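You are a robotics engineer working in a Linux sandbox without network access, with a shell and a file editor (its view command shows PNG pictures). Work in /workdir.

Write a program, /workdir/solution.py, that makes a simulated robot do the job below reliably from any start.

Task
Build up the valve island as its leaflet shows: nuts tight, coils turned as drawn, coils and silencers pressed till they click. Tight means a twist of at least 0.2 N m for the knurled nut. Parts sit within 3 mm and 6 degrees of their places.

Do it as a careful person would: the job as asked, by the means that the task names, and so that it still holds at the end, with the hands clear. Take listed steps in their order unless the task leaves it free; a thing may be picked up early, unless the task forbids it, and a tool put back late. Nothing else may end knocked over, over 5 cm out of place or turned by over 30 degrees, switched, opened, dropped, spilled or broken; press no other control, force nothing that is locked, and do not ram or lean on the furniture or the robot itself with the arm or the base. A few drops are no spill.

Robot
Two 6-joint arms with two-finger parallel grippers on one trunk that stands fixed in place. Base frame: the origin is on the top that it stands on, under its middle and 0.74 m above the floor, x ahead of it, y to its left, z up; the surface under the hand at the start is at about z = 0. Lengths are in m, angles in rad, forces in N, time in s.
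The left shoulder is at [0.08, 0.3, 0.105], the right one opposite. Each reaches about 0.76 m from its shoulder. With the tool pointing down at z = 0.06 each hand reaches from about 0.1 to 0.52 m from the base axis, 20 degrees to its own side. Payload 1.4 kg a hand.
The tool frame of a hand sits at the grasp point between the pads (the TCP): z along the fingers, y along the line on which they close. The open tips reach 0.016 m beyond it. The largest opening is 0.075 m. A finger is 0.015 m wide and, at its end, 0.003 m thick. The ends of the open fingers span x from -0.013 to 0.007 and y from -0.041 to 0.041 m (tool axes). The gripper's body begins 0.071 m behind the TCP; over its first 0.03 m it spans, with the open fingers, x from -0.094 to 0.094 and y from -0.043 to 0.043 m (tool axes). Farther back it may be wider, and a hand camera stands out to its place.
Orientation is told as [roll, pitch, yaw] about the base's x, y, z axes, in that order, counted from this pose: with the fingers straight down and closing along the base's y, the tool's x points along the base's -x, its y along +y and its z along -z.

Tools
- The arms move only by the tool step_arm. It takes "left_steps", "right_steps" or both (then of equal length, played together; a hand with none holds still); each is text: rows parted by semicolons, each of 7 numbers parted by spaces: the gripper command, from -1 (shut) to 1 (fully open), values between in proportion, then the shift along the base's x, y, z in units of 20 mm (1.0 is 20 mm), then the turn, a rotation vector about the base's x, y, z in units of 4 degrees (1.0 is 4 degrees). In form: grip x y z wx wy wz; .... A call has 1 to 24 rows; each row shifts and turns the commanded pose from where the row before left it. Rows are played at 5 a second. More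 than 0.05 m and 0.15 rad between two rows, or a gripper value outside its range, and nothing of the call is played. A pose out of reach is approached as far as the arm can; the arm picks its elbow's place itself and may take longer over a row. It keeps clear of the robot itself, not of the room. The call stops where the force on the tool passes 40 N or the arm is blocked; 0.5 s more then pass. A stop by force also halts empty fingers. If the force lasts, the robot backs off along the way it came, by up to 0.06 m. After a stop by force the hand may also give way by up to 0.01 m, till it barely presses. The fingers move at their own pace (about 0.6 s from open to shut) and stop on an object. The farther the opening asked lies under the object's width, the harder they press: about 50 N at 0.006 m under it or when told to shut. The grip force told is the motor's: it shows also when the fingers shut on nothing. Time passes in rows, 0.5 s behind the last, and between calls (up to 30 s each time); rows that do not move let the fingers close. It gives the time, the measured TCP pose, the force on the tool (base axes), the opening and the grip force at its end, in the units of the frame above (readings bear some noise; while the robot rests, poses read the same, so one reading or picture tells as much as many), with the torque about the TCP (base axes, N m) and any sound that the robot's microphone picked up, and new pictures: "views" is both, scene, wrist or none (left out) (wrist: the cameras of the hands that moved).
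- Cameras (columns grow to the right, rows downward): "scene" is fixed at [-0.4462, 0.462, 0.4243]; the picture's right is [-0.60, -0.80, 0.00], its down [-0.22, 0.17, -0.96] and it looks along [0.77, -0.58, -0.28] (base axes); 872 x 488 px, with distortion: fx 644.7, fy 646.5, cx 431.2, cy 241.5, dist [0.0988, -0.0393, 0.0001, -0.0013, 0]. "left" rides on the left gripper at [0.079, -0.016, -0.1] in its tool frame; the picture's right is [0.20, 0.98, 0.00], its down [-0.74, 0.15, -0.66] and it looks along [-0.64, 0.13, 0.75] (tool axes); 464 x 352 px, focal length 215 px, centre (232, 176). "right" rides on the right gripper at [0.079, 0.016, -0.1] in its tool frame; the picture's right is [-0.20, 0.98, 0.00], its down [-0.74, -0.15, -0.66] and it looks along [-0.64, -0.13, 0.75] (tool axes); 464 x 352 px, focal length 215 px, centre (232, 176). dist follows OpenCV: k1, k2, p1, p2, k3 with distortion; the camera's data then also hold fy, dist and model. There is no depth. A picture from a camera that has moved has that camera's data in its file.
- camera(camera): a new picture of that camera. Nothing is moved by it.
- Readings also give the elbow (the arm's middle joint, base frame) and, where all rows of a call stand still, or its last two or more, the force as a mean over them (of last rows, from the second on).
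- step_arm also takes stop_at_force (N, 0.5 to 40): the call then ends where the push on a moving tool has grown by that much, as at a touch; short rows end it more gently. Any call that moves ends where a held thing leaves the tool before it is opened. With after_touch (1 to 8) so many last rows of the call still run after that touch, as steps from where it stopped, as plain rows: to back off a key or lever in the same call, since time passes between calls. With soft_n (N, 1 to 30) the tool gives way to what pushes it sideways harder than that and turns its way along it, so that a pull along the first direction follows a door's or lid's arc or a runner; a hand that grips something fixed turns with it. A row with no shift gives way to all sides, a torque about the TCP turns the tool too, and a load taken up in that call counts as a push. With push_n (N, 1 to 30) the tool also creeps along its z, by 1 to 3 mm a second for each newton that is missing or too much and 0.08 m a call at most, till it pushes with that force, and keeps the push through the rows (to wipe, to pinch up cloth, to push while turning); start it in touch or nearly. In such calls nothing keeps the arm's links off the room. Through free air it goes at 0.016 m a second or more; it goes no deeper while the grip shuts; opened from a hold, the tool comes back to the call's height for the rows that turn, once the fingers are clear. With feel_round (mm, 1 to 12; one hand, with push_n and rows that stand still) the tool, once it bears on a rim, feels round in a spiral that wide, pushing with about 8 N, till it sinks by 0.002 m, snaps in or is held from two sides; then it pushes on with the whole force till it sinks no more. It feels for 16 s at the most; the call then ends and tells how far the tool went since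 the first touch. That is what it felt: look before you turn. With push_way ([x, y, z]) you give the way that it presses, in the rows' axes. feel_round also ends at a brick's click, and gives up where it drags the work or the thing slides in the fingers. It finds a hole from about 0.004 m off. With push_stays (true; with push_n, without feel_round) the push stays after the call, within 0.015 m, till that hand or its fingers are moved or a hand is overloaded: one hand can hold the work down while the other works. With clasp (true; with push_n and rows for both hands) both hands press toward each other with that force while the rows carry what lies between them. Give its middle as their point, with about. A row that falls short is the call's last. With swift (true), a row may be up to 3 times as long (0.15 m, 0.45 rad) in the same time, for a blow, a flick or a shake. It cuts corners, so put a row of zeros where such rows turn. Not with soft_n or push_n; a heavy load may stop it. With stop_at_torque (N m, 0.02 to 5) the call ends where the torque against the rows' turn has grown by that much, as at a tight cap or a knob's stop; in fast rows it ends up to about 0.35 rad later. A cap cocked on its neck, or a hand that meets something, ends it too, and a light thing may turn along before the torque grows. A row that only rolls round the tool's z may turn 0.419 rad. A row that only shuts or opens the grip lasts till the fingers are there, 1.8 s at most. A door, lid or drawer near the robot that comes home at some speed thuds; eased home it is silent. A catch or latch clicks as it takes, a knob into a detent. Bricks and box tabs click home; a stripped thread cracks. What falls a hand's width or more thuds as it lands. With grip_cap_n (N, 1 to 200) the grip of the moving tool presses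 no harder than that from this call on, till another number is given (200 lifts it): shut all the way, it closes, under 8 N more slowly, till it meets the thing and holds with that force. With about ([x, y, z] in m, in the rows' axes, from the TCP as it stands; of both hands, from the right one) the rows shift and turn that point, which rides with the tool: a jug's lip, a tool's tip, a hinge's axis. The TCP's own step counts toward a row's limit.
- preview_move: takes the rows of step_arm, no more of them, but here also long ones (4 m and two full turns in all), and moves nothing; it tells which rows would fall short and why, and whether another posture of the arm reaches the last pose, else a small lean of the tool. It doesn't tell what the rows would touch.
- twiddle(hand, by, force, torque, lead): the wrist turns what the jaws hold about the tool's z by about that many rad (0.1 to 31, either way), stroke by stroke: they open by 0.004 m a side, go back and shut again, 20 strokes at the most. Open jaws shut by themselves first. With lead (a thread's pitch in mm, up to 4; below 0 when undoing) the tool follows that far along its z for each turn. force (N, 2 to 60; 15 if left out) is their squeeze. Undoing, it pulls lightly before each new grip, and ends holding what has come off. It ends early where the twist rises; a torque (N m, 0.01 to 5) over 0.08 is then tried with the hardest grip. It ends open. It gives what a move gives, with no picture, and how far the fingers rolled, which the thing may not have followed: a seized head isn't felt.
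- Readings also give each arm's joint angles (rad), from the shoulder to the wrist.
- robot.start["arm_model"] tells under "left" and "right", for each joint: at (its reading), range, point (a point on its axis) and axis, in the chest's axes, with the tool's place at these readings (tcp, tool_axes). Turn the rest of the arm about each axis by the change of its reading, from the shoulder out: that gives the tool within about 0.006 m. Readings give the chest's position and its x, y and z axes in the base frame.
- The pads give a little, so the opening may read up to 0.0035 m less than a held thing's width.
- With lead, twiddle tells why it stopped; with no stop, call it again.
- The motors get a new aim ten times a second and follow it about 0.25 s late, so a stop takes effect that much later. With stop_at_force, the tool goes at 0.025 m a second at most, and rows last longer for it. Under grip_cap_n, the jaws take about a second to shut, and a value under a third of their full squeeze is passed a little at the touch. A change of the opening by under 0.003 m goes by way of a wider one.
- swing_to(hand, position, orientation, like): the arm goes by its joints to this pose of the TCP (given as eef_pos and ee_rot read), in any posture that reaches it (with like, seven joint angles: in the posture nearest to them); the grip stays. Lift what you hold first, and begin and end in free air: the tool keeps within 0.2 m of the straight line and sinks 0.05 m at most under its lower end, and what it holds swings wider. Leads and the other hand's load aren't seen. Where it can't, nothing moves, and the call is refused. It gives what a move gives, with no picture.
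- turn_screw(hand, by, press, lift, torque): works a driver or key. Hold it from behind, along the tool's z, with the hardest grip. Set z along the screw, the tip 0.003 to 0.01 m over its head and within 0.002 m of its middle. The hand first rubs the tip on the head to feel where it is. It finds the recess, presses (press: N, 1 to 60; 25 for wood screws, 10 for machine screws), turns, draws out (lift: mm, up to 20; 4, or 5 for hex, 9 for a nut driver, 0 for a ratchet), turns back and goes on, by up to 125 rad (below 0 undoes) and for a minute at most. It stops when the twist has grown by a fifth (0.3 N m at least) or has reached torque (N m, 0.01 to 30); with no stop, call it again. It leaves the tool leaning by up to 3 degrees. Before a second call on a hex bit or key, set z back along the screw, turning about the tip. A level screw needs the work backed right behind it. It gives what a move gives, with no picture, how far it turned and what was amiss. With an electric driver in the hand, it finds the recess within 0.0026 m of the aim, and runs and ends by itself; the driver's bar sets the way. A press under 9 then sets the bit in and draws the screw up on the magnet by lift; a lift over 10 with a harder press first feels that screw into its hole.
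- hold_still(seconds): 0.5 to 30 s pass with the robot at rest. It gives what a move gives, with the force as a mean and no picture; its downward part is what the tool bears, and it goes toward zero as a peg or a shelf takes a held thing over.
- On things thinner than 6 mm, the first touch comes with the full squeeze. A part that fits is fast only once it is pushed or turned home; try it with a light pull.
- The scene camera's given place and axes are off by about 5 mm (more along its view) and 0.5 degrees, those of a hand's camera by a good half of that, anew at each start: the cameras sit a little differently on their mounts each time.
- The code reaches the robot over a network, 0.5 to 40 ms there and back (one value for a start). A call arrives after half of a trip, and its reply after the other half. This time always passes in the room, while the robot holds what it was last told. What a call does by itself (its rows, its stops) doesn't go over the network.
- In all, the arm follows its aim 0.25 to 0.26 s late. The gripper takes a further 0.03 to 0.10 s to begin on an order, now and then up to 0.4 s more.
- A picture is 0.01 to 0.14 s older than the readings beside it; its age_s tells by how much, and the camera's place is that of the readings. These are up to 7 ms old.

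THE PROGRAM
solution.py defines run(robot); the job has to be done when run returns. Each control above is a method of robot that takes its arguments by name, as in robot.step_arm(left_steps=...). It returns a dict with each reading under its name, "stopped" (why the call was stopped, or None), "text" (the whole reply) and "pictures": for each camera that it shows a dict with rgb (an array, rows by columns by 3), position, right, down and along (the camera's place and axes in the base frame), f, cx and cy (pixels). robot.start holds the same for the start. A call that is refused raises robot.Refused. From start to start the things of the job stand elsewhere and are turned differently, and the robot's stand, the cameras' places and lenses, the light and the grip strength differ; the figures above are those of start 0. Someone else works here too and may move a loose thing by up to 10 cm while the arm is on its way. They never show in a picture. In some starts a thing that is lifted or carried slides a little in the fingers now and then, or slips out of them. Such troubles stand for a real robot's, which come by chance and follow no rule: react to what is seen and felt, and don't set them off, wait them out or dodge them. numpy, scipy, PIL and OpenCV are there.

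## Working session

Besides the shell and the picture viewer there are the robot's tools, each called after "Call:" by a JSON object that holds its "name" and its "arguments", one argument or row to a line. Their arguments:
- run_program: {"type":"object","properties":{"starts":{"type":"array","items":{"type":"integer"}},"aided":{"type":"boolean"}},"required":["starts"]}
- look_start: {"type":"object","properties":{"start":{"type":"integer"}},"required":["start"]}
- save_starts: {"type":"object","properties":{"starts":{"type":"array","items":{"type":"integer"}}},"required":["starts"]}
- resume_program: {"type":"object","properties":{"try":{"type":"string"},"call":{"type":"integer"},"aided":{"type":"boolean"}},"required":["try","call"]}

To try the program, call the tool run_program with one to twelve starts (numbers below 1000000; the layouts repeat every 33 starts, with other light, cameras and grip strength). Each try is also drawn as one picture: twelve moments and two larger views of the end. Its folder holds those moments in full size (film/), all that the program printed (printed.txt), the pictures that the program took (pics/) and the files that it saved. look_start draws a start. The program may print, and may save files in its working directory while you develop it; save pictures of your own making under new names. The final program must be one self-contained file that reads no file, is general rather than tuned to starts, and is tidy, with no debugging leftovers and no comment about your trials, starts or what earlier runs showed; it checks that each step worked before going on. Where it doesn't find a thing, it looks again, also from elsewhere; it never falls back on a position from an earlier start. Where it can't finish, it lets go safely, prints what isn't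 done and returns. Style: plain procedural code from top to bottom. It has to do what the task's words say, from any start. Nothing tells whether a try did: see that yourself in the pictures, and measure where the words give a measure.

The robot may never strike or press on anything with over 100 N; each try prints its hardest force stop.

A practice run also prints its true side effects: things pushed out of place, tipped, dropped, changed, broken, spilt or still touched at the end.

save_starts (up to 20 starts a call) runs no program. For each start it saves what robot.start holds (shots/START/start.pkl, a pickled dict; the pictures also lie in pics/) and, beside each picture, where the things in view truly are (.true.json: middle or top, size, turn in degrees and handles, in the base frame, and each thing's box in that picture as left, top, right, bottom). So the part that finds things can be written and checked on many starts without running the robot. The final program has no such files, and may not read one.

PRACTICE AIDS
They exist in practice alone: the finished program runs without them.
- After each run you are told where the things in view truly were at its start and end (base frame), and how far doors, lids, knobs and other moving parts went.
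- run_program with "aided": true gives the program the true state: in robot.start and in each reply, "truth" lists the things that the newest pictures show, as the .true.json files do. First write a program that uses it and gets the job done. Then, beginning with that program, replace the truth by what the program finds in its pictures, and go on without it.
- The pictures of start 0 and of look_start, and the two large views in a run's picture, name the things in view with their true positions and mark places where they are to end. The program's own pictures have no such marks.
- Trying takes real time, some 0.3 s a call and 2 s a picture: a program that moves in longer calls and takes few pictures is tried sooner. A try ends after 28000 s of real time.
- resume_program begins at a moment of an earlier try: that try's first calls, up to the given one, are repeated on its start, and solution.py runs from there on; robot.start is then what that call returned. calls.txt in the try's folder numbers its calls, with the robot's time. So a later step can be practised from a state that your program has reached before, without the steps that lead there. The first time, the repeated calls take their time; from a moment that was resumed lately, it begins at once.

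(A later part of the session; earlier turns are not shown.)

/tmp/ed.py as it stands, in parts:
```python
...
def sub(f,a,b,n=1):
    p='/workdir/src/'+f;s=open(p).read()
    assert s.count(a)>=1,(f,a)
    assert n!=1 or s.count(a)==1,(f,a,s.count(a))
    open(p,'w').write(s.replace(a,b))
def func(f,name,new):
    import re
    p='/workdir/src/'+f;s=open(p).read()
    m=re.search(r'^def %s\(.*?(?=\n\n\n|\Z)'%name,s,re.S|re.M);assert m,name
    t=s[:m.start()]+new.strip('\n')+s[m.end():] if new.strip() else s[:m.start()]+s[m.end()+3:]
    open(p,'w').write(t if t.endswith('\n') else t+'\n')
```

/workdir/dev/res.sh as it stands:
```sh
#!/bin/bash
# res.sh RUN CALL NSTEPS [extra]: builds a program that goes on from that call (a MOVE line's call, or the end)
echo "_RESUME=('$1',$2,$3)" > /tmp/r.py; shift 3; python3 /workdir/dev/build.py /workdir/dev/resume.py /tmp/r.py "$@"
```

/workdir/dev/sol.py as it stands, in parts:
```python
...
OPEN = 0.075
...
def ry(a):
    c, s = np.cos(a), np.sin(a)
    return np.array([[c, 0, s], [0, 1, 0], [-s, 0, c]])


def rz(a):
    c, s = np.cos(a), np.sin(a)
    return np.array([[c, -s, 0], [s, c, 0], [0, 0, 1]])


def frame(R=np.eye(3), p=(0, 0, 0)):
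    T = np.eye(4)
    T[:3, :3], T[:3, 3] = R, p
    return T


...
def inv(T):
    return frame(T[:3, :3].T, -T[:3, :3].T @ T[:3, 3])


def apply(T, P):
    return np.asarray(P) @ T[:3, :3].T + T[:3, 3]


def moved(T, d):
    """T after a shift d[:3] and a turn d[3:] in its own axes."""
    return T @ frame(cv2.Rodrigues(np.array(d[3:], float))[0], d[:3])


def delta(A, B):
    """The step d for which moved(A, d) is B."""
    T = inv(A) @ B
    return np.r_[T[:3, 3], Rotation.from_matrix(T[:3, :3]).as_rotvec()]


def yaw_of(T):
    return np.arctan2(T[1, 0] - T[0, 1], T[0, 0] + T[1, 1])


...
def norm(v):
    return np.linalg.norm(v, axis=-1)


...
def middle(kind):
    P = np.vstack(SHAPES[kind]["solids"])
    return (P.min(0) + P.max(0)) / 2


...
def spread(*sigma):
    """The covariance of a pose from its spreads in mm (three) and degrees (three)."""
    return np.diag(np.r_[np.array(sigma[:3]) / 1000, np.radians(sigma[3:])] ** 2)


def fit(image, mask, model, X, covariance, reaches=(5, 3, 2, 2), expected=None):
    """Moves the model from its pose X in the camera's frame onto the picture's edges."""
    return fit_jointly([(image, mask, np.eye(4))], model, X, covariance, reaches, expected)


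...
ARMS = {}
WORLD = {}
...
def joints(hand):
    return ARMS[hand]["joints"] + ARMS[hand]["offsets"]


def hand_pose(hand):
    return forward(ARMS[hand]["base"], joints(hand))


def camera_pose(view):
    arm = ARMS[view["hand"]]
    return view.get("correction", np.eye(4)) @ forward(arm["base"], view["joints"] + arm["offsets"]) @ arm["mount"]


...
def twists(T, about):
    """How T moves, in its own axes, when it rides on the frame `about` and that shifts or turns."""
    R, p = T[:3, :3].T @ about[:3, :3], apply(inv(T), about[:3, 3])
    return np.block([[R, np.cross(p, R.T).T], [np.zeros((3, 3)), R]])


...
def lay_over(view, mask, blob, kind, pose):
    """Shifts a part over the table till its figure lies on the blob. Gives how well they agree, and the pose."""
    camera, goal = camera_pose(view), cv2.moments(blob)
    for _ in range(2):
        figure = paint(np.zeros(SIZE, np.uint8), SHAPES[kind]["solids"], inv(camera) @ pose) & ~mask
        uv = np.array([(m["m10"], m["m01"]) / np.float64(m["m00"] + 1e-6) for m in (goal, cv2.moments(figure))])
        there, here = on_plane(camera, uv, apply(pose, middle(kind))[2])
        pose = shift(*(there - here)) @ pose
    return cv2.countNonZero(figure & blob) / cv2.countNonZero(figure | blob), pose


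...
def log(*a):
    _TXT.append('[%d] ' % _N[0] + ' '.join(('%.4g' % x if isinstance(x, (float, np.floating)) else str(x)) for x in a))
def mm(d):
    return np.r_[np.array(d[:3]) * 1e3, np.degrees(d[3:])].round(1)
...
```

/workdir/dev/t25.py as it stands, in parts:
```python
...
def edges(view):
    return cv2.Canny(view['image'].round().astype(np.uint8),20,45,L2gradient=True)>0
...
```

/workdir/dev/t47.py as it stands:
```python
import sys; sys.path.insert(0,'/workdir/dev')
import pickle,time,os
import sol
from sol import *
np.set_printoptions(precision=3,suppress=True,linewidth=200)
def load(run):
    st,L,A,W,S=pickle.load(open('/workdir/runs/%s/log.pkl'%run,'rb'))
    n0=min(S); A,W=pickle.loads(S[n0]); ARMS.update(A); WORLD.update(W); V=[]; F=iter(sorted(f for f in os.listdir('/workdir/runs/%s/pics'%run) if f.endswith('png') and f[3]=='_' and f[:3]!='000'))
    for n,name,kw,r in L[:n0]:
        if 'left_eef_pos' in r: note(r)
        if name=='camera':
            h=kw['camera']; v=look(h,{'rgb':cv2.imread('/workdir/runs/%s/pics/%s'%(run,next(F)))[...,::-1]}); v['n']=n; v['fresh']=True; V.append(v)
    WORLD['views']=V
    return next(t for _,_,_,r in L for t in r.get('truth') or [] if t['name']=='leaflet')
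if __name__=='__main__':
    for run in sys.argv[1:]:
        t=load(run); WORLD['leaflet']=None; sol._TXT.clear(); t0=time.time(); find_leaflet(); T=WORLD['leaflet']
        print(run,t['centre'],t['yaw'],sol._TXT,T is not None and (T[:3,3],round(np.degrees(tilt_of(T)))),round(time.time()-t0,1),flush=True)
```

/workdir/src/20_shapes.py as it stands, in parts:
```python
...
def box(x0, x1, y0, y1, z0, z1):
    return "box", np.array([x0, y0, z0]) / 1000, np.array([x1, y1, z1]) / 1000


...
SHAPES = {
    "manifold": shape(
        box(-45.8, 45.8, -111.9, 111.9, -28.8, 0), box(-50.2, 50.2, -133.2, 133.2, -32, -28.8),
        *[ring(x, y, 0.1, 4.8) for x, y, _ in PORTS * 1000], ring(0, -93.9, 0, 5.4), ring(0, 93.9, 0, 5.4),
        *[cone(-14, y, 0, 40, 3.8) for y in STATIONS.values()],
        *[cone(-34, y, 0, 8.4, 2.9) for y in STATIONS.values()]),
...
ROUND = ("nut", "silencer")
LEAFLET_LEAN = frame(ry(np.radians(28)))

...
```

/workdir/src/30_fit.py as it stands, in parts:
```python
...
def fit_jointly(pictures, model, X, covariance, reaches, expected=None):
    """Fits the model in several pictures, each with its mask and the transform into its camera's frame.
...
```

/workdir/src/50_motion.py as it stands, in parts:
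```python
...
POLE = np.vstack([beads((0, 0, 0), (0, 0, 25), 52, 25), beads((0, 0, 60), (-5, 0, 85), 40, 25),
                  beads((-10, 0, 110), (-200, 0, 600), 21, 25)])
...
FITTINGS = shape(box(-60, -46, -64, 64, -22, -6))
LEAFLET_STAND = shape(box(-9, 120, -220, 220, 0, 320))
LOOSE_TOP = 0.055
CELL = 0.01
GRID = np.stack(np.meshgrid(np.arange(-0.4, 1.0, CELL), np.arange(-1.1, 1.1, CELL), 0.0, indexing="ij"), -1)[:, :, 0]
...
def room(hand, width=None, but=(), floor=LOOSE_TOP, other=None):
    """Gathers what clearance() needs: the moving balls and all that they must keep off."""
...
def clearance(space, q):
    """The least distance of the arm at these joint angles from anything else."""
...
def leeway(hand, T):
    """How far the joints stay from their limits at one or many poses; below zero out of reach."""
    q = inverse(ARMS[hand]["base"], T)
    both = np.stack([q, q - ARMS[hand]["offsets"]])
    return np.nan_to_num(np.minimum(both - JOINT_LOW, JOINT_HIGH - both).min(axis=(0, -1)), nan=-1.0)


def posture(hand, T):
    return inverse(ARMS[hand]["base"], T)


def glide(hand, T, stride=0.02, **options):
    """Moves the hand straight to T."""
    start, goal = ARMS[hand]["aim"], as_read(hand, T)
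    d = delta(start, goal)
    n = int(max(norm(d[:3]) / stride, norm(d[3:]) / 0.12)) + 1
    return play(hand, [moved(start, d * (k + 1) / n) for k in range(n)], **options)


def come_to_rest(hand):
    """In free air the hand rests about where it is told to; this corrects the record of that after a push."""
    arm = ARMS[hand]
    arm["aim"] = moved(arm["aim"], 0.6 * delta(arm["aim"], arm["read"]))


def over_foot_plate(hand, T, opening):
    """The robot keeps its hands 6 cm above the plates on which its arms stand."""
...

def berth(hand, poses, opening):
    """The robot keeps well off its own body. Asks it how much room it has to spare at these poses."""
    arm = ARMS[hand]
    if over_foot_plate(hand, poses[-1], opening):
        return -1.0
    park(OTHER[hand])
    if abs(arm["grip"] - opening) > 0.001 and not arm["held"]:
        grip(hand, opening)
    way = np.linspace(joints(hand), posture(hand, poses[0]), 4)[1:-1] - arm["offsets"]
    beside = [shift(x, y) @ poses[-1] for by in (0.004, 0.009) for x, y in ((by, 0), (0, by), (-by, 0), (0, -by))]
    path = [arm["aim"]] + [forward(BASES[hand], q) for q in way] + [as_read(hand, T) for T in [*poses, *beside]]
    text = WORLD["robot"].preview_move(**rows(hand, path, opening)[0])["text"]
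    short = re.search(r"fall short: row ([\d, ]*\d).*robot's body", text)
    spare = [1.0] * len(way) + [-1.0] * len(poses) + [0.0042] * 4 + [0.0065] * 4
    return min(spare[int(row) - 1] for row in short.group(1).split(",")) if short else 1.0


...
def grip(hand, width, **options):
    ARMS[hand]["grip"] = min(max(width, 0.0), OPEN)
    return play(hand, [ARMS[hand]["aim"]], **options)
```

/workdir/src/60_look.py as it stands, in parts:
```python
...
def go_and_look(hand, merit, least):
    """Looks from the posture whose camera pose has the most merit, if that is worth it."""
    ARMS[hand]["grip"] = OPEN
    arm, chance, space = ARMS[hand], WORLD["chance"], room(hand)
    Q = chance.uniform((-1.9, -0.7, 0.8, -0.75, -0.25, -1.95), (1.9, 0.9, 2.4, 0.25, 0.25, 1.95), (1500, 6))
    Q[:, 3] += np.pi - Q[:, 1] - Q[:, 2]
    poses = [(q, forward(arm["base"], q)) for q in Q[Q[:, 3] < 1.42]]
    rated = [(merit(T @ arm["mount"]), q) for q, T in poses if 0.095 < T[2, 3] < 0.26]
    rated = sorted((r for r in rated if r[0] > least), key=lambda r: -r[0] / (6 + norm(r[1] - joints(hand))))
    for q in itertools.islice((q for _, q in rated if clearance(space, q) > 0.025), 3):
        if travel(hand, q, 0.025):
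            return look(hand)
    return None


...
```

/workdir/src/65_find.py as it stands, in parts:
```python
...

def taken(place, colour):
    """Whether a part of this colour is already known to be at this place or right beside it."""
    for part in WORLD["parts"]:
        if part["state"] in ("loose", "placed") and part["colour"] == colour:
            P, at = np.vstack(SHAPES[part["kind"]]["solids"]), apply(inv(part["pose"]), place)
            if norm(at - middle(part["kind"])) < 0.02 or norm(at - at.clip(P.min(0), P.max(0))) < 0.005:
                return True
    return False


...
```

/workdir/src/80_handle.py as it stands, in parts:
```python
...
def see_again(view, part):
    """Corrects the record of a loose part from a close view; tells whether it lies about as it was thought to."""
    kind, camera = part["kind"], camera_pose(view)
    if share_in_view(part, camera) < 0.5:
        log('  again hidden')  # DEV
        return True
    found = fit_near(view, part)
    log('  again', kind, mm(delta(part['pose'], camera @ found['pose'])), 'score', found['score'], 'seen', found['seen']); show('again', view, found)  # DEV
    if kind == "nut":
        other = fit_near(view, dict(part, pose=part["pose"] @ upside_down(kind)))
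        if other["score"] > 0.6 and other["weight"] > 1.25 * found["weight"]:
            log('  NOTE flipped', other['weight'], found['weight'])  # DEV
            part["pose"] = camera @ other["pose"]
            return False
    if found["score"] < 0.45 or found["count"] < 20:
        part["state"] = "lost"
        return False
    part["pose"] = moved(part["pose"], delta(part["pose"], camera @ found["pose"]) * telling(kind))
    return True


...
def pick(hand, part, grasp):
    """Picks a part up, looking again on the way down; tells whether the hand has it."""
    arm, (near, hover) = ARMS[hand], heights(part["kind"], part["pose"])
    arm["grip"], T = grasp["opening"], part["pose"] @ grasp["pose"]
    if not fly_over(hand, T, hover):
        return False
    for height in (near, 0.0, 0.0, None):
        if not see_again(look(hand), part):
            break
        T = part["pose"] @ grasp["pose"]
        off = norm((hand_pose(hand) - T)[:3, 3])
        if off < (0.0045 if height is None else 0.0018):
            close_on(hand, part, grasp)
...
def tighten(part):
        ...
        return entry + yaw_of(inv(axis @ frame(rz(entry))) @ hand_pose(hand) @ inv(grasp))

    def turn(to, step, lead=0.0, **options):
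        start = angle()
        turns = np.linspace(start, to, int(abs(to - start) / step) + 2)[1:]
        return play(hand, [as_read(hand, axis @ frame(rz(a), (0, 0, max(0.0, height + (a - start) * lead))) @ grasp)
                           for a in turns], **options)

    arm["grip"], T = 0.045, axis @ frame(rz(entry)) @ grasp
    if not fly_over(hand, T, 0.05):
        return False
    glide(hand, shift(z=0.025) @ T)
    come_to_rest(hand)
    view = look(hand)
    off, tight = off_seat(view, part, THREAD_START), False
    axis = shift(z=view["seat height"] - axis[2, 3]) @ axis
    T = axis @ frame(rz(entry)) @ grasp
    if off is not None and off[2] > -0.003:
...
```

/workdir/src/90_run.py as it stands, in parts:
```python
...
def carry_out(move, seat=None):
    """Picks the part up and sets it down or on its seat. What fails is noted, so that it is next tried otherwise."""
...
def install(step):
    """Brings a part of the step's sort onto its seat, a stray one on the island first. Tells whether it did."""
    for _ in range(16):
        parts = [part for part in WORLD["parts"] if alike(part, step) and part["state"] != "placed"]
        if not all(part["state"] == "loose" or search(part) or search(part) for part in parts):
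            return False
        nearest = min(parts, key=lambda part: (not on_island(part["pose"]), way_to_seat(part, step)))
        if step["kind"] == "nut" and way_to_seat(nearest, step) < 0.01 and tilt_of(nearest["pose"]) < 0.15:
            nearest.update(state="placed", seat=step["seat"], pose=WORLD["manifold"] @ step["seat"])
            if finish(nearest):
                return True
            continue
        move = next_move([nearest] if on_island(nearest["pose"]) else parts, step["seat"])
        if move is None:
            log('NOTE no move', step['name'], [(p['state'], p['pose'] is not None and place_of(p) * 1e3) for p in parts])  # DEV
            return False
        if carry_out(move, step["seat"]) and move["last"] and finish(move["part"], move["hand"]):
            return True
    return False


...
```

View /tmp/a.png

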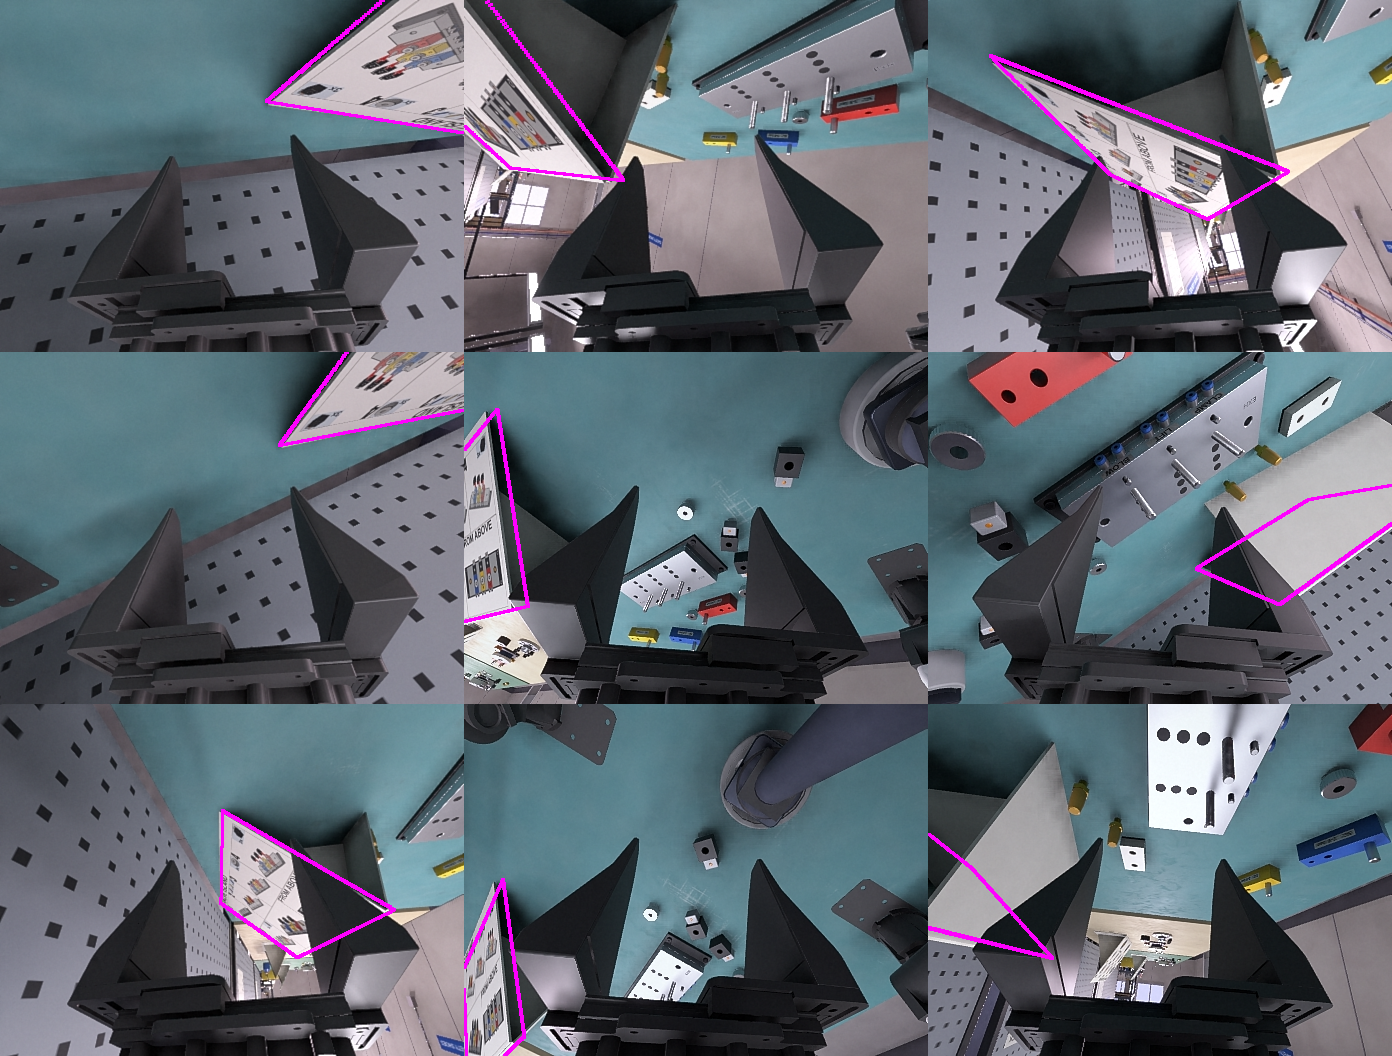

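```bash
cd /workdir/dev; cp -r ../src /tmp/src_before_035; cat ed.py; cat > e1.py <<'E'
from ed import *
sub('20_shapes.py','LEAFLET_LEAN = frame(ry(np.radians(28)))',
'''LEAFLET_STANDING = frame(ry(np.radians(28)))
LEAFLET_ON_ITS_BACK = frame(ry(np.radians(127)), (0.03, 0, 0.185))''')
func('65_find.py','find_leaflet','''def notches(half):
    """The three likeliest poses of a foot of this half width, from the notch that it leaves in the bare table."""
    bare, guesses, feet = WORLD["bare"].astype(np.float32), [], []
    around = np.stack(np.meshgrid(*[np.arange(-32, 33) * CELL] * 2, indexing="ij"), -1)
    for yaw in yaw_of(WORLD["manifold"]) + np.radians(np.arange(-40, 41)):
        x, y = np.moveaxis(around @ rz(yaw)[:2, :2], -1, 0)
        beyond = np.maximum(-x, np.abs(y) - half)
        kernel = np.sign(beyond) * (np.abs(beyond) < 0.03) * (x < 0.12)
        match = cv2.filter2D(bare, -1, kernel / (kernel > 0).sum())
        guesses.append((match.max(), frame(rz(yaw), GRID.reshape(-1, 3)[match.argmax()])))
    for match, foot in sorted(guesses, key=lambda guess: -guess[0]):
        if match > 0.5 and all(norm((foot - other)[:3, 3]) > 0.05 for other in feet):
            feet.append(foot)
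    return feet[:3]


def find_leaflet():
    """Finds the leaflet's board, which stands or lies on its back: at the notch where most views show its edges."""
    most = 3
    for half, lean in ((0.21, LEAFLET_STANDING), (0.15, LEAFLET_ON_ITS_BACK)):
        for foot in notches(half):
            fits = [(view, fit(view["image"], view["mask"], SHAPES["leaflet"], inv(camera_pose(view)) @ foot @ lean,
                               spread(4, 4, 2, 0.4, 0.4, 0.8), (6, 4, 3, 2))) for view in WORLD["views"]]
            steps = [delta(foot, camera_pose(view) @ f["pose"] @ inv(lean))
                     for view, f in fits if f["score"] > 0.7 and f["count"] > 80]
            log('leaflet', half, foot[:2, 3], round(np.degrees(yaw_of(foot))), len(steps))  # DEV
            if len(steps) > most:
                most, WORLD["leaflet"] = len(steps), moved(foot, np.median(steps, axis=0) * (1, 1, 0, 0, 0, 1)) @ lean
''')
sub('50_motion.py','box(-9, 120, -220, 220, 0, 320)','box(-9, 70, -220, 220, 0, 320)')
E
python3 e1.py && python3 build.py && (OMP_NUM_THREADS=1 timeout 500 python3 t47.py 034_start72 027_start6 020_start6 $(cd ../runs; ls -d 033_*) > /tmp/o1 2>&1 &  OMP_NUM_THREADS=1 timeout 500 python3 t47.py $(cd ../runs; ls -d 034_* | grep -v t72) > /tmp/o2 2>&1; wait; cat /tmp/o1 /tmp/o2 | sed "s/\[0\] leaflet//g; s/  */ /g; s/'//g" | cut -c1-330)
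```

```text
import sys
def sub(f,a,b,n=1):
    p='/workdir/src/'+f;s=open(p).read()
    assert s.count(a)>=1,(f,a)
    assert n!=1 or s.count(a)==1,(f,a,s.count(a))
    open(p,'w').write(s.replace(a,b))
def func(f,name,new):
    import re
    p='/workdir/src/'+f;s=open(p).read()
    m=re.search(r'^def %s\(.*?(?=\n\n\n|\Z)'%name,s,re.S|re.M);assert m,name
    t=s[:m.start()]+new.strip('\n')+s[m.end():] if new.strip() else s[:m.start()]+s[m.end()+3:]
    open(p,'w').write(t if t.endswith('\n') else t+'\n')
034_start72 [0.645, -0.267, 0.076] 168.0 [ 0.21 [ 0.42 -0.43] -90 2,  0.21 [0.36 0.12] -93 1,  0.21 [0.52 0.11] -95 0,  0.15 [0.45 0.12] -90 0,  0.15 [ 0.68 -0.12] -96 1,  0.15 [ 0.41 -0.43] -84 0] False 1.1
027_start6 [0.645, -0.267, 0.076] 168.0 [ 0.21 [ 0.67 -0.12] -101 6,  0.21 [ 0.44 -0.42] -90 1,  0.21 [ 0.49 -0.42] -87 0,  0.15 [ 0.68 -0.12] -100 2,  0.15 [ 0.44 -0.42] -90 0,  0.15 [0.45 0.12] -85 0] (array([ 0.67 , -0.122, 0. ]), 28) 0.9
020_start6 [0.645, -0.267, 0.076] 168.0 [ 0.21 [ 0.67 -0.12] -101 7,  0.21 [ 0.74 -0.13] -98 2,  0.21 [ 0.43 -0.43] -86 2,  0.15 [ 0.68 -0.12] -100 8,  0.15 [0.45 0.11] -86 0,  0.15 [-0.02 -0.27] -125 0] (array([ 0.673, -0.151, 0.185]), 127) 1.0
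033_start70 [0.559, -0.056, 0.133] -91.0 [ 0.21 [ 0.47 -0.04] -3 12,  0.15 [0.46 0.02] -4 0,  0.15 [ 0.46 -0.13] 4 0,  0.15 [0.03 0.25] 14 0] (array([ 0.47 , -0.046, 0. ]), 28) 0.8
033_start73 [0.552, 0.288, 0.133] -93.0 [ 0.21 [0.46 0.29] -2 12,  0.15 [0.45 0.23] -3 1,  0.15 [0.19 0.21] 5 1,  0.15 [0.41 0.19] 21 0] (array([0.46 , 0.292, 0. ]), 28) 0.8
033_start74 [0.586, 0.319, 0.133] -103.0 [ 0.21 [0.49 0.34] -13 20,  0.21 [ 0.76 -0.17] 3 6,  0.21 [0.24 0.36] -3 0,  0.15 [0.48 0.28] -11 0,  0.15 [0.24 0.26] 1 0,  0.15 [0.51 0.44] -18 0] (array([0.495, 0.34 , 0. ]), 28) 1.1
033_start75 [0.591, -0.126, 0.133] -97.0 [ 0.21 [ 0.5 -0.11] -6 22,  0.15 [ 0.5 -0.05] -8 0,  0.15 [ 0.49 -0.18] -7 0,  0.15 [0.54 0.38] 7 1] (array([ 0.501, -0.113, 0. ]), 28) 0.8
033_start81 [0.61, -0.056, 0.133] -80.0 [ 0.21 [ 0.52 -0.08] 11 13,  0.21 [ 0.76 -0.5 ] 1 4,  0.21 [ 0.25 -0.04] -3 0,  0.15 [ 0.53 -0.14] 10 0,  0.15 [0.5 0. ] 7 0,  0.15 [ 0.25 -0.14] 5 0] (array([ 0.52 , -0.077, 0. ]), 28) 1.0
033_start82 [0.609, 0.292, 0.133] -100.0 [ 0.21 [0.51 0.3 ] -9 12,  0.21 [ 0.76 -0.1 ] 1 8,  0.21 [0.52 0.36] -16 0,  0.15 [0.5 0.24] -7 0,  0.15 [0.24 0.26] 5 0,  0.15 [0.53 0.42] -16 0] (array([0.519, 0.306, 0. ]), 28) 1.0
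033_start83 [0.53, 0.098, 0.133] -87.0 [ 0.21 [0.44 0.08] 4 19,  0.21 [0.2 0.16] -7 0,  0.15 [0.44 0.02] 4 0,  0.15 [0.43 0.17] -4 0,  0.15 [0.02 0.34] -5 0] (array([0.441, 0.084, 0. ]), 28) 0.9
033_start84 [0.607, 0.109, 0.133] -86.0 [ 0.21 [0.51 0.11] 4 14,  0.21 [0.52 0.37] -6 0,  0.21 [0.29 0.13] -21 0,  0.15 [0.52 0.03] 5 0,  0.15 [0.51 0.17] 1 0,  0.15 [0.24 0.02] -3 0] (array([0.514, 0.107, 0. ]), 28) 1.0
033_start85 [0.561, -0.134, 0.133] -86.0 [ 0.21 [ 0.47 -0.15] 6 12,  0.21 [0.2 0.01] -5 0,  0.15 [ 0.46 -0.08] 1 0,  0.15 [ 0.47 -0.21] 5 0,  0.15 [ 0.19 -0.05] -2 0] (array([ 0.47 , -0.147, 0. ]), 28) 0.9
034_start66 [0.599, -0.16, 0.133] -81.0 [ 0.21 [ 0.51 -0.18] 10 17,  0.21 [ 0.25 -0.04] -4 0,  0.15 [ 0.52 -0.24] 10 0,  0.15 [ 0.49 -0.1 ] 6 0,  0.15 [ 0.24 -0.13] -3 0] (array([ 0.511, -0.177, 0. ]), 28) 0.9
034_start67 [0.578, 0.142, 0.133] -89.0 [ 0.21 [0.48 0.13] 3 13,  0.21 [0.45 0.09] 20 0,  0.21 [0.28 0.27] -21 0,  0.15 [0.48 0.21] 1 0,  0.15 [0.48 0.07] 4 0,  0.15 [0.55 0.57] 12 0] (array([0.483, 0.135, 0. ]), 28) 1.0
034_start68 [0.605, 0.195, 0.133] -84.0 [ 0.21 [0.51 0.19] 6 13,  0.21 [0.25 0.36] -6 0,  0.21 [0.5 0.11] 33 0,  0.15 [0.5 0.25] 6 0,  0.15 [0.52 0.11] 9 0,  0.15 [0.24 0.3 ] -5 0] (array([0.512, 0.188, 0. ]), 28) 1.0
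034_start69 [0.574, 0.245, 0.133] -82.0 [ 0.21 [0.48 0.23] 8 19,  0.21 [ 0.75 -0.22] -2 4,  0.21 [0.26 0.25] -6 0,  0.15 [0.47 0.3 ] 7 0,  0.15 [0.49 0.16] 8 0,  0.15 [0.25 0.19] -5 0] (array([0.481, 0.232, 0. ]), 28) 1.1
034_start71 [0.604, -0.053, 0.133] -92.0 [ 0.21 [ 0.51 -0.04] -3 16,  0.21 [ 0.23 -0.06] 8 0,  0.21 [ 0.29 -0.03] -22 0,  0.15 [0.51 0.02] -4 1,  0.15 [ 0.5 -0.12] 3 0,  0.15 [ 0.25 -0.15] 9 0] (array([ 0.513, -0.043, 0. ]), 28) 1.1
034_start76 [0.616, -0.134, 0.133] -99.0 [ 0.21 [ 0.52 -0.12] -8 14,  0.21 [ 0.76 -0.5 ] 1 2,  0.21 [ 0.25 -0.2 ] 5 0,  0.15 [ 0.53 -0.05] -8 0,  0.15 [ 0.51 -0.19] -9 0,  0.15 [ 0.25 -0.14] 4 0] (array([ 0.524, -0.121, 0. ]), 28) 1.0
034_start77 [0.586, 0.094, 0.133] -87.0 [ 0.21 [0.49 0.09] 3 17,  0.21 [0.5 0.33] -10 0,  0.15 [0.49 0.02] 4 0,  0.15 [0.48 0.17] -4 0,  0.15 [0.25 0. ] -10 0] (array([0.493, 0.089, 0. ]), 28) 0.9
034_start78 [0.603, 0.186, 0.133] -79.0 [ 0.21 [0.51 0.17] 11 16,  0.21 [0.25 0.36] -9 0,  0.15 [0.52 0.1 ] 12 0,  0.15 [0.5 0.24] 9 0,  0.15 [0.24 0.29] -4 0] (array([0.512, 0.17 , 0. ]), 28) 1.0
034_start79 [0.594, -0.187, 0.133] -91.0 [ 0.21 [ 0.5 -0.18] -2 13,  0.21 [ 0.28 -0.04] -17 0,  0.15 [ 0.5 -0.12] -4 0,  0.15 [ 0.49 -0.26] 4 0,  0.15 [0.51 0.34] -26 0] (array([ 0.5 , -0.184, 0. ]), 28) 0.8
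034_start80 [0.558, 0.013, 0.133] -82.0 [ 0.21 [0.46 0.01] 7 17,  0.21 [0.26 0.11] -8 0,  0.15 [ 0.47 -0.07] 8 0,  0.15 [0.46 0.07] 0 0,  0.15 [ 0.02 -0.25] -3 0] (array([0.466, 0.005, 0. ]), 28) 0.9
```

```bash
cd /workdir/dev; grep -n "def fit_jointly" -A42 ../src/30_fit.py; cat > t48.py <<'E'
from t47 import *
for run in sys.argv[1:]:
    t=load(run); old=WORLD['leaflet']; t0=time.time()
    pictures=[(v['image'],v['mask'],inv(camera_pose(v))) for v in WORLD['views']]; out=[]
    for half,lean in ((0.21, LEAFLET_STANDING), (0.15, LEAFLET_ON_ITS_BACK)):
        lever=twists(lean,np.eye(4)); cov=lever@spread(10,10,1,0.2,0.2,3)@lever.T
        for foot in notches(half):
            fs=[fit_jointly(pictures,SHAPES['leaflet'],foot@frame(rz(a))@lean,cov,(10,6,4,3)) for a in (0,-.07,.07)]
            f=max(fs,key=lambda f:f['count']/(f['points']+500)); out.append((round(f['count']/(f['points']+500),2),half,f['points'],f['pose']))
    out.sort(key=lambda o:-o[0])
    print(run,[o[:3] for o in out[:3]],old is not None and sol.mm(delta(old,out[0][3])),round(time.time()-t0),flush=True)
E
(OMP_NUM_THREADS=1 timeout 550 python3 t48.py 034_start72 027_start6 020_start6 $(cd ../runs; ls -d 033_*) > /tmp/o1 2>&1 &  OMP_NUM_THREADS=1 timeout 550 python3 t48.py $(cd ../runs; ls -d 034_* | grep -v t72) > /tmp/o2 2>&1; wait; cat /tmp/o1 /tmp/o2 | sed "s/np.float64//g; s/np.int64//g; s/  */ /g; s/'//g" | cut -c1-230)
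```

```text
126:def fit_jointly(pictures, model, X, covariance, reaches, expected=None):
127-    """Fits the model in several pictures, each with its mask and the transform into its camera's frame.
128-
129-    Gives the pose, the share of the edge points that met an edge (score), their count, the share that was in
130-    view (seen) and what the pictures alone tell about the pose (information).
131-    """
132-    expected = X if expected is None else expected
133-    prior = np.linalg.inv(covariance)
134-    for reach in reaches:
135-        matches = [match_edges(image, mask, model, into @ X, reach) for image, mask, into in pictures]
136-        matches = [match for match in matches if match]
137-        if not matches:
138-            return {"pose": X, "score": 0.0, "seen": 0.0, "count": 0, "points": 0}
139-        J, offset, weight = (np.concatenate([m[name] for m in matches]) for name in ("jacobian", "offset", "weight"))
140-        step, off = np.zeros(6), delta(expected, X)
141-        for scale in (0.6, 0.6, 0.4, 0.3, 0.3, 0.3):
142-            w = weight / (1 + ((offset - J @ step) / (reach * scale)) ** 2) ** 2
143-            information = J.T @ (J * w[:, None])
144-            step = np.linalg.solve(information + prior, J.T @ (w * offset) - prior @ off)
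145-        X = moved(X, step)
146-    met = (weight > 0.15) & (np.abs(offset - J @ step) < 0.8)
147-    return {"pose": X, "score": met.mean(), "seen": np.mean([m["seen"] for m in matches]), "count": met.sum(),
148-            "points": len(met), "information": information,
149-            "uv": matches[0]["uv"], "met": met,  # DEV
150-            }
151-
152-
153-def dark_spots(rgb):
154-    """The middles and long diameters of the dark ellipses in a picture."""
155-    grey = cv2.GaussianBlur(rgb.max(2), (0, 0), 0.7)
156-    out = []
157-    for level in (18, 25, 35, 48, 65, 85, 110, 140):
158-        for contour in cv2.findContours((grey < level).astype(np.uint8), cv2.RETR_LIST, cv2.CHAIN_APPROX_NONE)[0]:
159-            if not 8 < len(contour) < 150 or cv2.contourArea(contour, True) > 0:
160-                continue
161-            centre, (a, b), angle = cv2.fitEllipse(contour)
162-            if not (2 < a and b < 3.5 * a) or any(norm(np.subtract(centre, spot[:2])) < 3 for spot in out):
163-                continue
164-            radii = norm((contour[:, 0] - centre) @ rz(np.radians(angle))[:2, :2] / (a, b))
165-            if radii.std() * np.sqrt(a * b) < 0.4:
166-                out.append((*centre, b + 1))
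167-    return np.reshape(out, (-1, 3))
168-
034_start72 [((0.33), 0.15, 4134), ((0.25), 0.21, 2388), ((0.2), 0.21, 4326)] False 3
027_start6 [((0.34), 0.15, 2764), ((0.27), 0.21, 1870), ((0.26), 0.21, 3351)] [-62.1 -1.5 178.7 0.3 99.7 -0.3] 3
020_start6 [((0.39), 0.15, 3614), ((0.26), 0.21, 2282), ((0.25), 0.21, 3751)] [-63.2 -1.4 179.3 -0.1 99.9 -0.8] 3
033_start70 [((0.45), 0.21, 3220), ((0.19), 0.15, 3825), ((0.17), 0.15, 3613)] [-5.6 -5.1 1.8 -0.3 0.9 0.4] 2
033_start73 [((0.51), 0.21, 2503), ((0.21), 0.15, 5928), ((0.2), 0.15, 2605)] [-3.7 0.2 2.2 0.1 1.2 -0.1] 2
033_start74 [((0.5), 0.21, 3159), ((0.36), 0.21, 3293), ((0.21), 0.15, 2779)] [-2.2 -1. 3. 0.2 1.1 0.6] 3
033_start75 [((0.52), 0.21, 4182), ((0.25), 0.15, 3626), ((0.21), 0.15, 3409)] [-4.5 0.2 2.4 0.1 1.4 -0.8] 2
033_start81 [((0.41), 0.21, 2924), ((0.37), 0.21, 2949), ((0.23), 0.15, 6236)] [-4.1 1.6 1.5 0.2 1.3 0.1] 3
033_start82 [((0.54), 0.21, 3107), ((0.43), 0.21, 3060), ((0.31), 0.21, 3558)] [-2. 1.5 3.1 0.1 0.8 -0.3] 3
033_start83 [((0.48), 0.21, 3293), ((0.21), 0.15, 2151), ((0.2), 0.21, 3157)] [-5.6 0.5 2.1 0.3 0.5 -0.6] 2
033_start84 [((0.52), 0.21, 3149), ((0.23), 0.21, 2706), ((0.22), 0.15, 6277)] [-3.7 -3.5 3.9 -0.1 1.9 0. ] 3
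033_start85 [((0.51), 0.21, 2781), ((0.22), 0.15, 6616), ((0.18), 0.15, 2564)] [-6.3 5.9 1.6 0.5 1.3 0.1] 2
034_start66 [((0.4), 0.21, 2815), ((0.2), 0.21, 2616), ((0.19), 0.15, 2533)] [-1.3 3.7 1.5 0.5 1. -0.7] 2
034_start67 [((0.44), 0.21, 3163), ((0.24), 0.15, 3337), ((0.2), 0.15, 3319)] [-3.2 6.2 3.3 0.7 1.5 0.4] 3
034_start68 [((0.46), 0.21, 2593), ((0.19), 0.15, 3170), ((0.17), 0.21, 3934)] [-3.7 0. 4. -0.1 1.3 0.1] 3
034_start69 [((0.53), 0.21, 3457), ((0.27), 0.21, 2640), ((0.21), 0.15, 6517)] [-1.7 2.2 3.6 0. 0.8 -0.1] 3
034_start71 [((0.51), 0.21, 2932), ((0.21), 0.15, 2964), ((0.21), 0.15, 6571)] [-7.9 -0.8 2. -0.1 1.4 -0.9] 3
034_start76 [((0.49), 0.21, 2801), ((0.36), 0.21, 3173), ((0.23), 0.21, 2935)] [ 1.8 6.3 1.7 -0.1 0.7 -0.7] 3
034_start77 [((0.54), 0.21, 3610), ((0.26), 0.21, 2752), ((0.22), 0.15, 3360)] [-2.7 -1.9 1.5 0.1 1.2 0.9] 3
034_start78 [((0.58), 0.21, 3218), ((0.22), 0.15, 3034), ((0.21), 0.15, 3331)] [-1.7 -0.5 1.9 -0.1 0.5 -0.2] 3
034_start79 [((0.47), 0.21, 2636), ((0.21), 0.15, 1932), ((0.2), 0.15, 2487)] [-1.1 -3.2 2.6 -0.3 1.7 -0.1] 2
034_start80 [((0.55), 0.21, 3069), ((0.19), 0.15, 3696), ((0.18), 0.21, 3692)] [-2.6 -1.3 3. -0.4 1.5 -0.6] 2
```

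```bash
cd /workdir/dev; cat > t48.py <<'E'
from t47 import *
O=[]
for run in sys.argv[1:]:
    t=load(run); old=WORLD['leaflet']
    pictures=[(v['image'],v['mask'],inv(camera_pose(v))) for v in WORLD['views']]; row=[]
    foot=notches(.21)[0]; Ts=[old]
    for lean,sp in ((LEAFLET_STANDING,(10,10,1,.2,.2,3)),(frame(ry(np.radians(29.3))),(10,10,.1,.01,.01,3))):
        lever=twists(lean,np.eye(4)); cov=lever@spread(*sp)@lever.T
        fs=[fit_jointly(pictures,SHAPES['leaflet'],foot@frame(rz(a))@lean,cov,(10,6,4,3)) for a in (0,-.07,.07)]
        Ts.append(max(fs,key=lambda f:f['count']/(f['points']+500))['pose'])
    G=frame(rz(np.radians(t['yaw']+90)),(*t['centre'][:2],0))
    for T in Ts:
        X=inv(G)@T; n=X[:3,0]; xs=[(n@X[:3,3]-n[2]*z)/n[0]*1e3 for z in (0,.2)]
        row+=[*xs,X[1,3]*1e3,np.degrees(yaw_of(X))]
    O.append(row)
O=np.array(O); np.set_printoptions(precision=1);print(O.mean(0));print(O.std(0));print(O.min(0));print(O.max(0))
E
OMP_NUM_THREADS=1 timeout 550 python3 t48.py $(cd ../runs; ls -d 033_* 034_* | grep -v t72)
```

```text
[-92.2  14.2  -0.2   0.3 -96.   15.6   0.4   0.2 -91.1  21.2   0.6   0.2]
[1.6 1.6 4.7 0.6 2.3 1.9 3.2 0.7 1.4 1.4 3.7 0.3]
[ -95.4   11.    -8.9   -0.7 -100.4   12.3   -8.4   -1.1  -93.7   18.5   -8.3   -0.5]
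[-88.9  17.5   8.6   1.3 -90.7  19.2   6.5   1.4 -88.9  23.4   8.2   0.8]
```

```bash
cd /workdir/dev; cat > e1.py <<'E'
from ed import *
sub('65_find.py','"""The three likeliest poses of a foot of this half width, from the notch that it leaves in the bare table."""','"""Where a foot of this half width may stand, from the notch that it leaves in the bare table; likeliest first."""')
sub('65_find.py','    return feet[:3]','    return feet')
func('65_find.py','find_leaflet','''def find_leaflet():
    """Finds the leaflet's board, which stands or lies on its back, from its foot's notch and then from its edges."""
    pictures, best = [(view["image"], view["mask"], inv(camera_pose(view))) for view in WORLD["views"]], 0.27
    for half, lean, count in ((0.21, LEAFLET_STANDING, 1), (0.15, LEAFLET_ON_ITS_BACK, 3)):
        lever = twists(lean, np.eye(4))
        for foot, turn in itertools.product(notches(half)[:count], (0, -0.07, 0.07)):
            found = fit_jointly(pictures, SHAPES["leaflet"], foot @ frame(rz(turn)) @ lean,
                                lever @ spread(10, 10, 1, 0.2, 0.2, 3) @ lever.T, (10, 6, 4, 3))
            merit = found["count"] / (found["points"] + 500)
            if merit > best:
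                best, WORLD["leaflet"] = merit, found["pose"]
    log('leaflet', best)  # DEV
''')
sub('50_motion.py','box(-9, 70, -220, 220, 0, 320)','box(-8, 70, -220, 220, -5, 320)')

# lift clear before opening the fingers or travelling
sub('50_motion.py','''def berth(hand, poses, opening):''','''def lift_clear(hand, opening):
    """Lifts the hand till it has room to move off with this opening, which the fingers take as it next moves."""
    here = hand_pose(hand)
    goal, space, present = here, room(hand, opening, floor=0.0), room(hand, floor=0.0)
    least = min(0.006, clearance(present, joints(hand)) - 0.002)
    for T in (above(hand, here, height) for height in (0.015, 0.03, 0.045, 0.06)):
        enough = clearance(space, posture(hand, goal)) > 0.01
        if enough or leeway(hand, T) <= 0 or clearance(present, posture(hand, T)) < least:
            break
        goal = T
    if goal is not here and glide(hand, goal):
        log('  lifted', (goal - here)[2, 3], least, clearance(space, joints(hand)))  # DEV
        come_to_rest(hand)
    ARMS[hand]["grip"] = opening


def berth(hand, poses, opening):''')
sub('50_motion.py','''not arm["held"]:
        grip(hand, opening)''','''not arm["held"]:
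        lift_clear(hand, opening)
        grip(hand, opening)''')
sub('50_motion.py','''    arm = ARMS[hand]
    for _ in range(2):
        space, start''','''    arm = ARMS[hand]
    if not arm["held"]:
        lift_clear(hand, arm["grip"])
    for _ in range(2):
        space, start''')
sub('50_motion.py','''                return False
    return True


def as_read''','''                return False
        if "leant on" in reply["text"]:
            return False
    return True


def as_read''')
sub('60_look.py','''    ARMS[hand]["grip"] = OPEN
''','''    lift_clear(hand, OPEN)
''')
sub('80_handle.py','''    arm["grip"], T = grasp["opening"], part["pose"] @ grasp["pose"]
''','''    lift_clear(hand, grasp["opening"])
    T = part["pose"] @ grasp["pose"]
''')
sub('80_handle.py','''    arm["grip"], T = 0.045, axis @ frame(rz(entry)) @ grasp
''','''    lift_clear(hand, 0.045)
    T = axis @ frame(rz(entry)) @ grasp
''')
E
python3 e1.py; grep -n '"grip"\]' ../src/*.py | cut -c1-150; cat ../src/75_odd.py | tail -45
```

```text
../src/50_motion.py:98:    tool = hand_balls(hand, max(arm["width"], arm["grip"]) if width is None else width)
../src/50_motion.py:180:        steps, end = rows(hand, [arm["aim"]] + path[first:first + 24], arm["grip"])
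../src/50_motion.py:248:    ARMS[hand]["grip"] = opening
../src/50_motion.py:257:    if abs(arm["grip"] - opening) > 0.001 and not arm["held"]:
../src/50_motion.py:273:        lift_clear(hand, arm["grip"])
../src/50_motion.py:303:    ARMS[hand]["grip"] = min(max(width, 0.0), OPEN)
../src/80_handle.py:393:        arm["grip"], height = STROKE_OPENING, np.clip(off[2], 0.0, THREAD_START)
    brood = np.c_[apply(part["pose"], chance.choice(points, 6000)),
                  chance.uniform((-np.pi, -1.05, -0.6, 0.005), (np.pi, 0.8, 0.6, 0.016), (6000, 4))]
    for stray in (2.0, 1.5, 1.0, 0.7, 0.0):
        for genes in brood:
            grasp = odd_grasp(part, points, normals, genes)
            T = part["pose"] @ grasp["pose"] if grasp else None
            if grasp and leeway(hand, T) > 0.03 and not over_foot_plate(hand, T, grasp["opening"]):
                gap = clearance(dict(space, tool=hand_balls(hand, grasp["opening"])), posture(hand, T))
                gap = min(gap, closing_gap(space, T, grasp["width"]) + 0.001)
                cost = grasp["cost"] + failures(hand, T, WORLD["failed"]) + 2.5 * np.exp(-gap / 0.002)
                rated.append((cost, hand, grasp, genes))
        rated.sort(key=lambda option: option[0])
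        parents = [genes for *_, genes in rated[:60] for _ in range(20)]
        brood = chance.normal(np.reshape(parents, (-1, 7)), stray * np.array([1, 1, 1, 70, 70, 70, 1]) / 1000)
    return [option[:3] for option in rated if option[0] < 12]


def open_places(hand, part, grasp):
    """Poses on free table at which a part so gripped can be set down, tilted as it is; the roomiest first."""
    space, lying, rated = grasp_room(hand, part, grasp), rest(part["kind"], part["pose"][:3, :3]), []
    for stopover in stopovers(part)[:300]:
        pose = frame(rz(yaw_of(stopover)), stopover[:3, 3] * (1, 1, 0)) @ lying
        T = pose @ grasp["pose"]
        spare = min(0.2 * leeway(hand, np.array([T, shift(z=0.04) @ T])).min(), pose[0, 3] - 0.16)
        if spare > 0.01:
            rated.append((min(spare, clearance(dict(space, floor=-1), posture(hand, T))), pose))
    return [pose for spare, pose in sorted(rated, key=lambda place: -place[0]) if spare > 0.01]


def odd_move(part):
    """A move that takes a part to free table by any grasp for which there is room, however it then comes to lie."""
    start, refused = part["pose"], []
    options = sorted(odd_grasps("left", part) + odd_grasps("right", part), key=lambda option: option[0])
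    log('  odd options', len(options))  # DEV
    for cost, hand, grasp in options:
        T = start @ grasp["pose"]
        if len(refused) < 150 and not failures(hand, T, refused):
            if elbow_room(grasp_room(hand, part, grasp), T, *heights(part["kind"], start), -0.002) > -0.002:
                for goal in open_places(hand, part, grasp):
                    return {"part": part, "hand": hand, "grasp": grasp, "start": start, "goal": goal, "rest": goal,
                            "last": False, "cost": cost}
            refused.append((hand, T))
    return None
```

```bash
cd /workdir/dev; cat > e1.py <<'E'
from ed import *
func('50_motion.py','lift_clear','''def lift_clear(hand, opening):
    """Lifts the hand till it has room to move off with this opening, which the fingers take as it next moves."""
    here, space, present = hand_pose(hand), room(hand, opening, floor=0.0), room(hand, floor=0.0)
    goal, gap, least = None, clearance(space, joints(hand)), min(0.006, clearance(present, joints(hand)) - 0.002)
    for T in (above(hand, here, height) for height in (0.015, 0.03, 0.045, 0.06)):
        if gap > 0.01 or leeway(hand, T) <= 0 or clearance(present, posture(hand, T)) < least:
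            break
        if clearance(space, posture(hand, T)) > gap + 0.003:
            goal, gap = T, clearance(space, posture(hand, T))
    if goal is not None and glide(hand, goal):
        log('  lifted', (goal - here)[2, 3], least, gap)  # DEV
        come_to_rest(hand)
    ARMS[hand]["grip"] = opening
''')
func('65_find.py','taken','''def taken(place, colour):
    """Whether the robot's pole or a known part of this colour is at this place or right beside it."""
    for part in WORLD["parts"]:
        if part["state"] in ("loose", "placed") and part["colour"] == colour:
            P, at = np.vstack(SHAPES[part["kind"]]["solids"]), apply(inv(part["pose"]), place)
            if norm(at - middle(part["kind"])) < 0.02 or norm(at - at.clip(P.min(0), P.max(0))) < 0.005:
                return True
    return (norm(POLE[:, :3] - place) < POLE[:, 3]).any()
''')
sub('90_run.py','''Tells whether it did."""
    for _ in range(16):''','''Tells whether it did."""
    fresh_looks = 2
    for _ in range(16):''')
sub('90_run.py','''# DEV
            return False
        if carry_out(move, step["seat"])''','''# DEV
            if not fresh_looks:
                return False
            nearest["state"], fresh_looks = "lost", fresh_looks - 1
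        elif carry_out(move, step["seat"])''')
E
python3 e1.py; python3 build.py; OMP_NUM_THREADS=1 timeout 500 python3 t47.py 034_start72 027_start6 020_start6 034_start66 033_start81 | cut -c1-200; cd ..; dev/res.sh 034_start72 962 11
```

```text
034_start72 [0.645, -0.267, 0.076] 168.0 ['[0] leaflet 0.3338'] (array([ 0.677, -0.151,  0.189]), 128) 1.8
027_start6 [0.645, -0.267, 0.076] 168.0 ['[0] leaflet 0.3395'] (array([ 0.663, -0.15 ,  0.187]), 128) 1.8
020_start6 [0.645, -0.267, 0.076] 168.0 ['[0] leaflet 0.3877'] (array([ 0.663, -0.15 ,  0.188]), 128) 1.8
034_start66 [0.599, -0.16, 0.133] -81.0 ['[0] leaflet 0.4036'] (array([ 0.51 , -0.173,  0.002]), 29) 1.8
033_start81 [0.61, -0.056, 0.133] -80.0 ['[0] leaflet 0.4127'] (array([ 0.517, -0.076,  0.003]), 29) 1.9
```

Call:
{"name": "resume_program", "arguments": {
  "try": "034_start72",
  "call": 962,
  "aided": true
}}

```text
start 72: the program ran to its end; ended at 2024 s after 267 calls; force stops 0; side effects: none; picture: runs/035_start72/film.png
truly, at the start (base frame, m): blue valve middle [0.557, 0.264, 0.026], turned 59.0 degrees; yellow valve middle [0.694, 0.212, 0.026], turned 63.0 degrees; red valve middle [0.385, 0.187, 0.026], turned -92.0 degrees; knurled nut middle [0.272, -0.036, 0.008], turned 67.0 degrees; solenoid coil middle [0.115, -0.009, 0.013], turned -41.0 degrees; knurled nut middle [0.473, 0.197, 0.008], turned -52.0 degrees; solenoid coil middle [0.26, 0.111, 0.013], turned -21.0 degrees; knurled nut middle [0.302, 0.176, 0.008], turned 160.0 degrees; solenoid coil middle [0.241, 0.041, 0.013], turned 142.0 degrees; silencer middle [0.574, -0.034, 0.022], turned -147.0 degrees; silencer middle [0.514, -0.066, 0.022], turned 125.0 degrees; leaflet middle [0.645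, -0.267, 0.076], turned 168.0 degrees; silencer stand middle [0.655, -0.015, 0.009], turned 180.0 degrees
truly, at the end (base frame, m): blue valve middle [0.48, 0.06, 0.058], turned -180.0 degrees; yellow valve middle [0.43, 0.06, 0.058], turned -180.0 degrees; red valve middle [0.38, 0.06, 0.058], turned -180.0 degrees; knurled nut middle [0.43, 0.074, 0.068], turned 45.0 degrees; solenoid coil middle [0.43, 0.024, 0.073], turned 179.0 degrees; knurled nut middle [0.38, 0.074, 0.068], turned -84.0 degrees; solenoid coil middle [0.38, 0.024, 0.073], turned 180.0 degrees; knurled nut middle [0.48, 0.074, 0.068], turned 85.0 degrees; solenoid coil middle [0.48, 0.024, 0.073], turned 179.0 degrees; silencer middle [0.336, 0.06, 0.043], turned 111.0 degrees; silencer middle [0.524, 0.06, 0.043], turned 55.0 degrees; silencer stand middle [0.655, -0.015, 0.009], turned 180.0 degrees; leaflet middle [0.675, -0.296, 0.076], turned 173.0 degrees
left []
```

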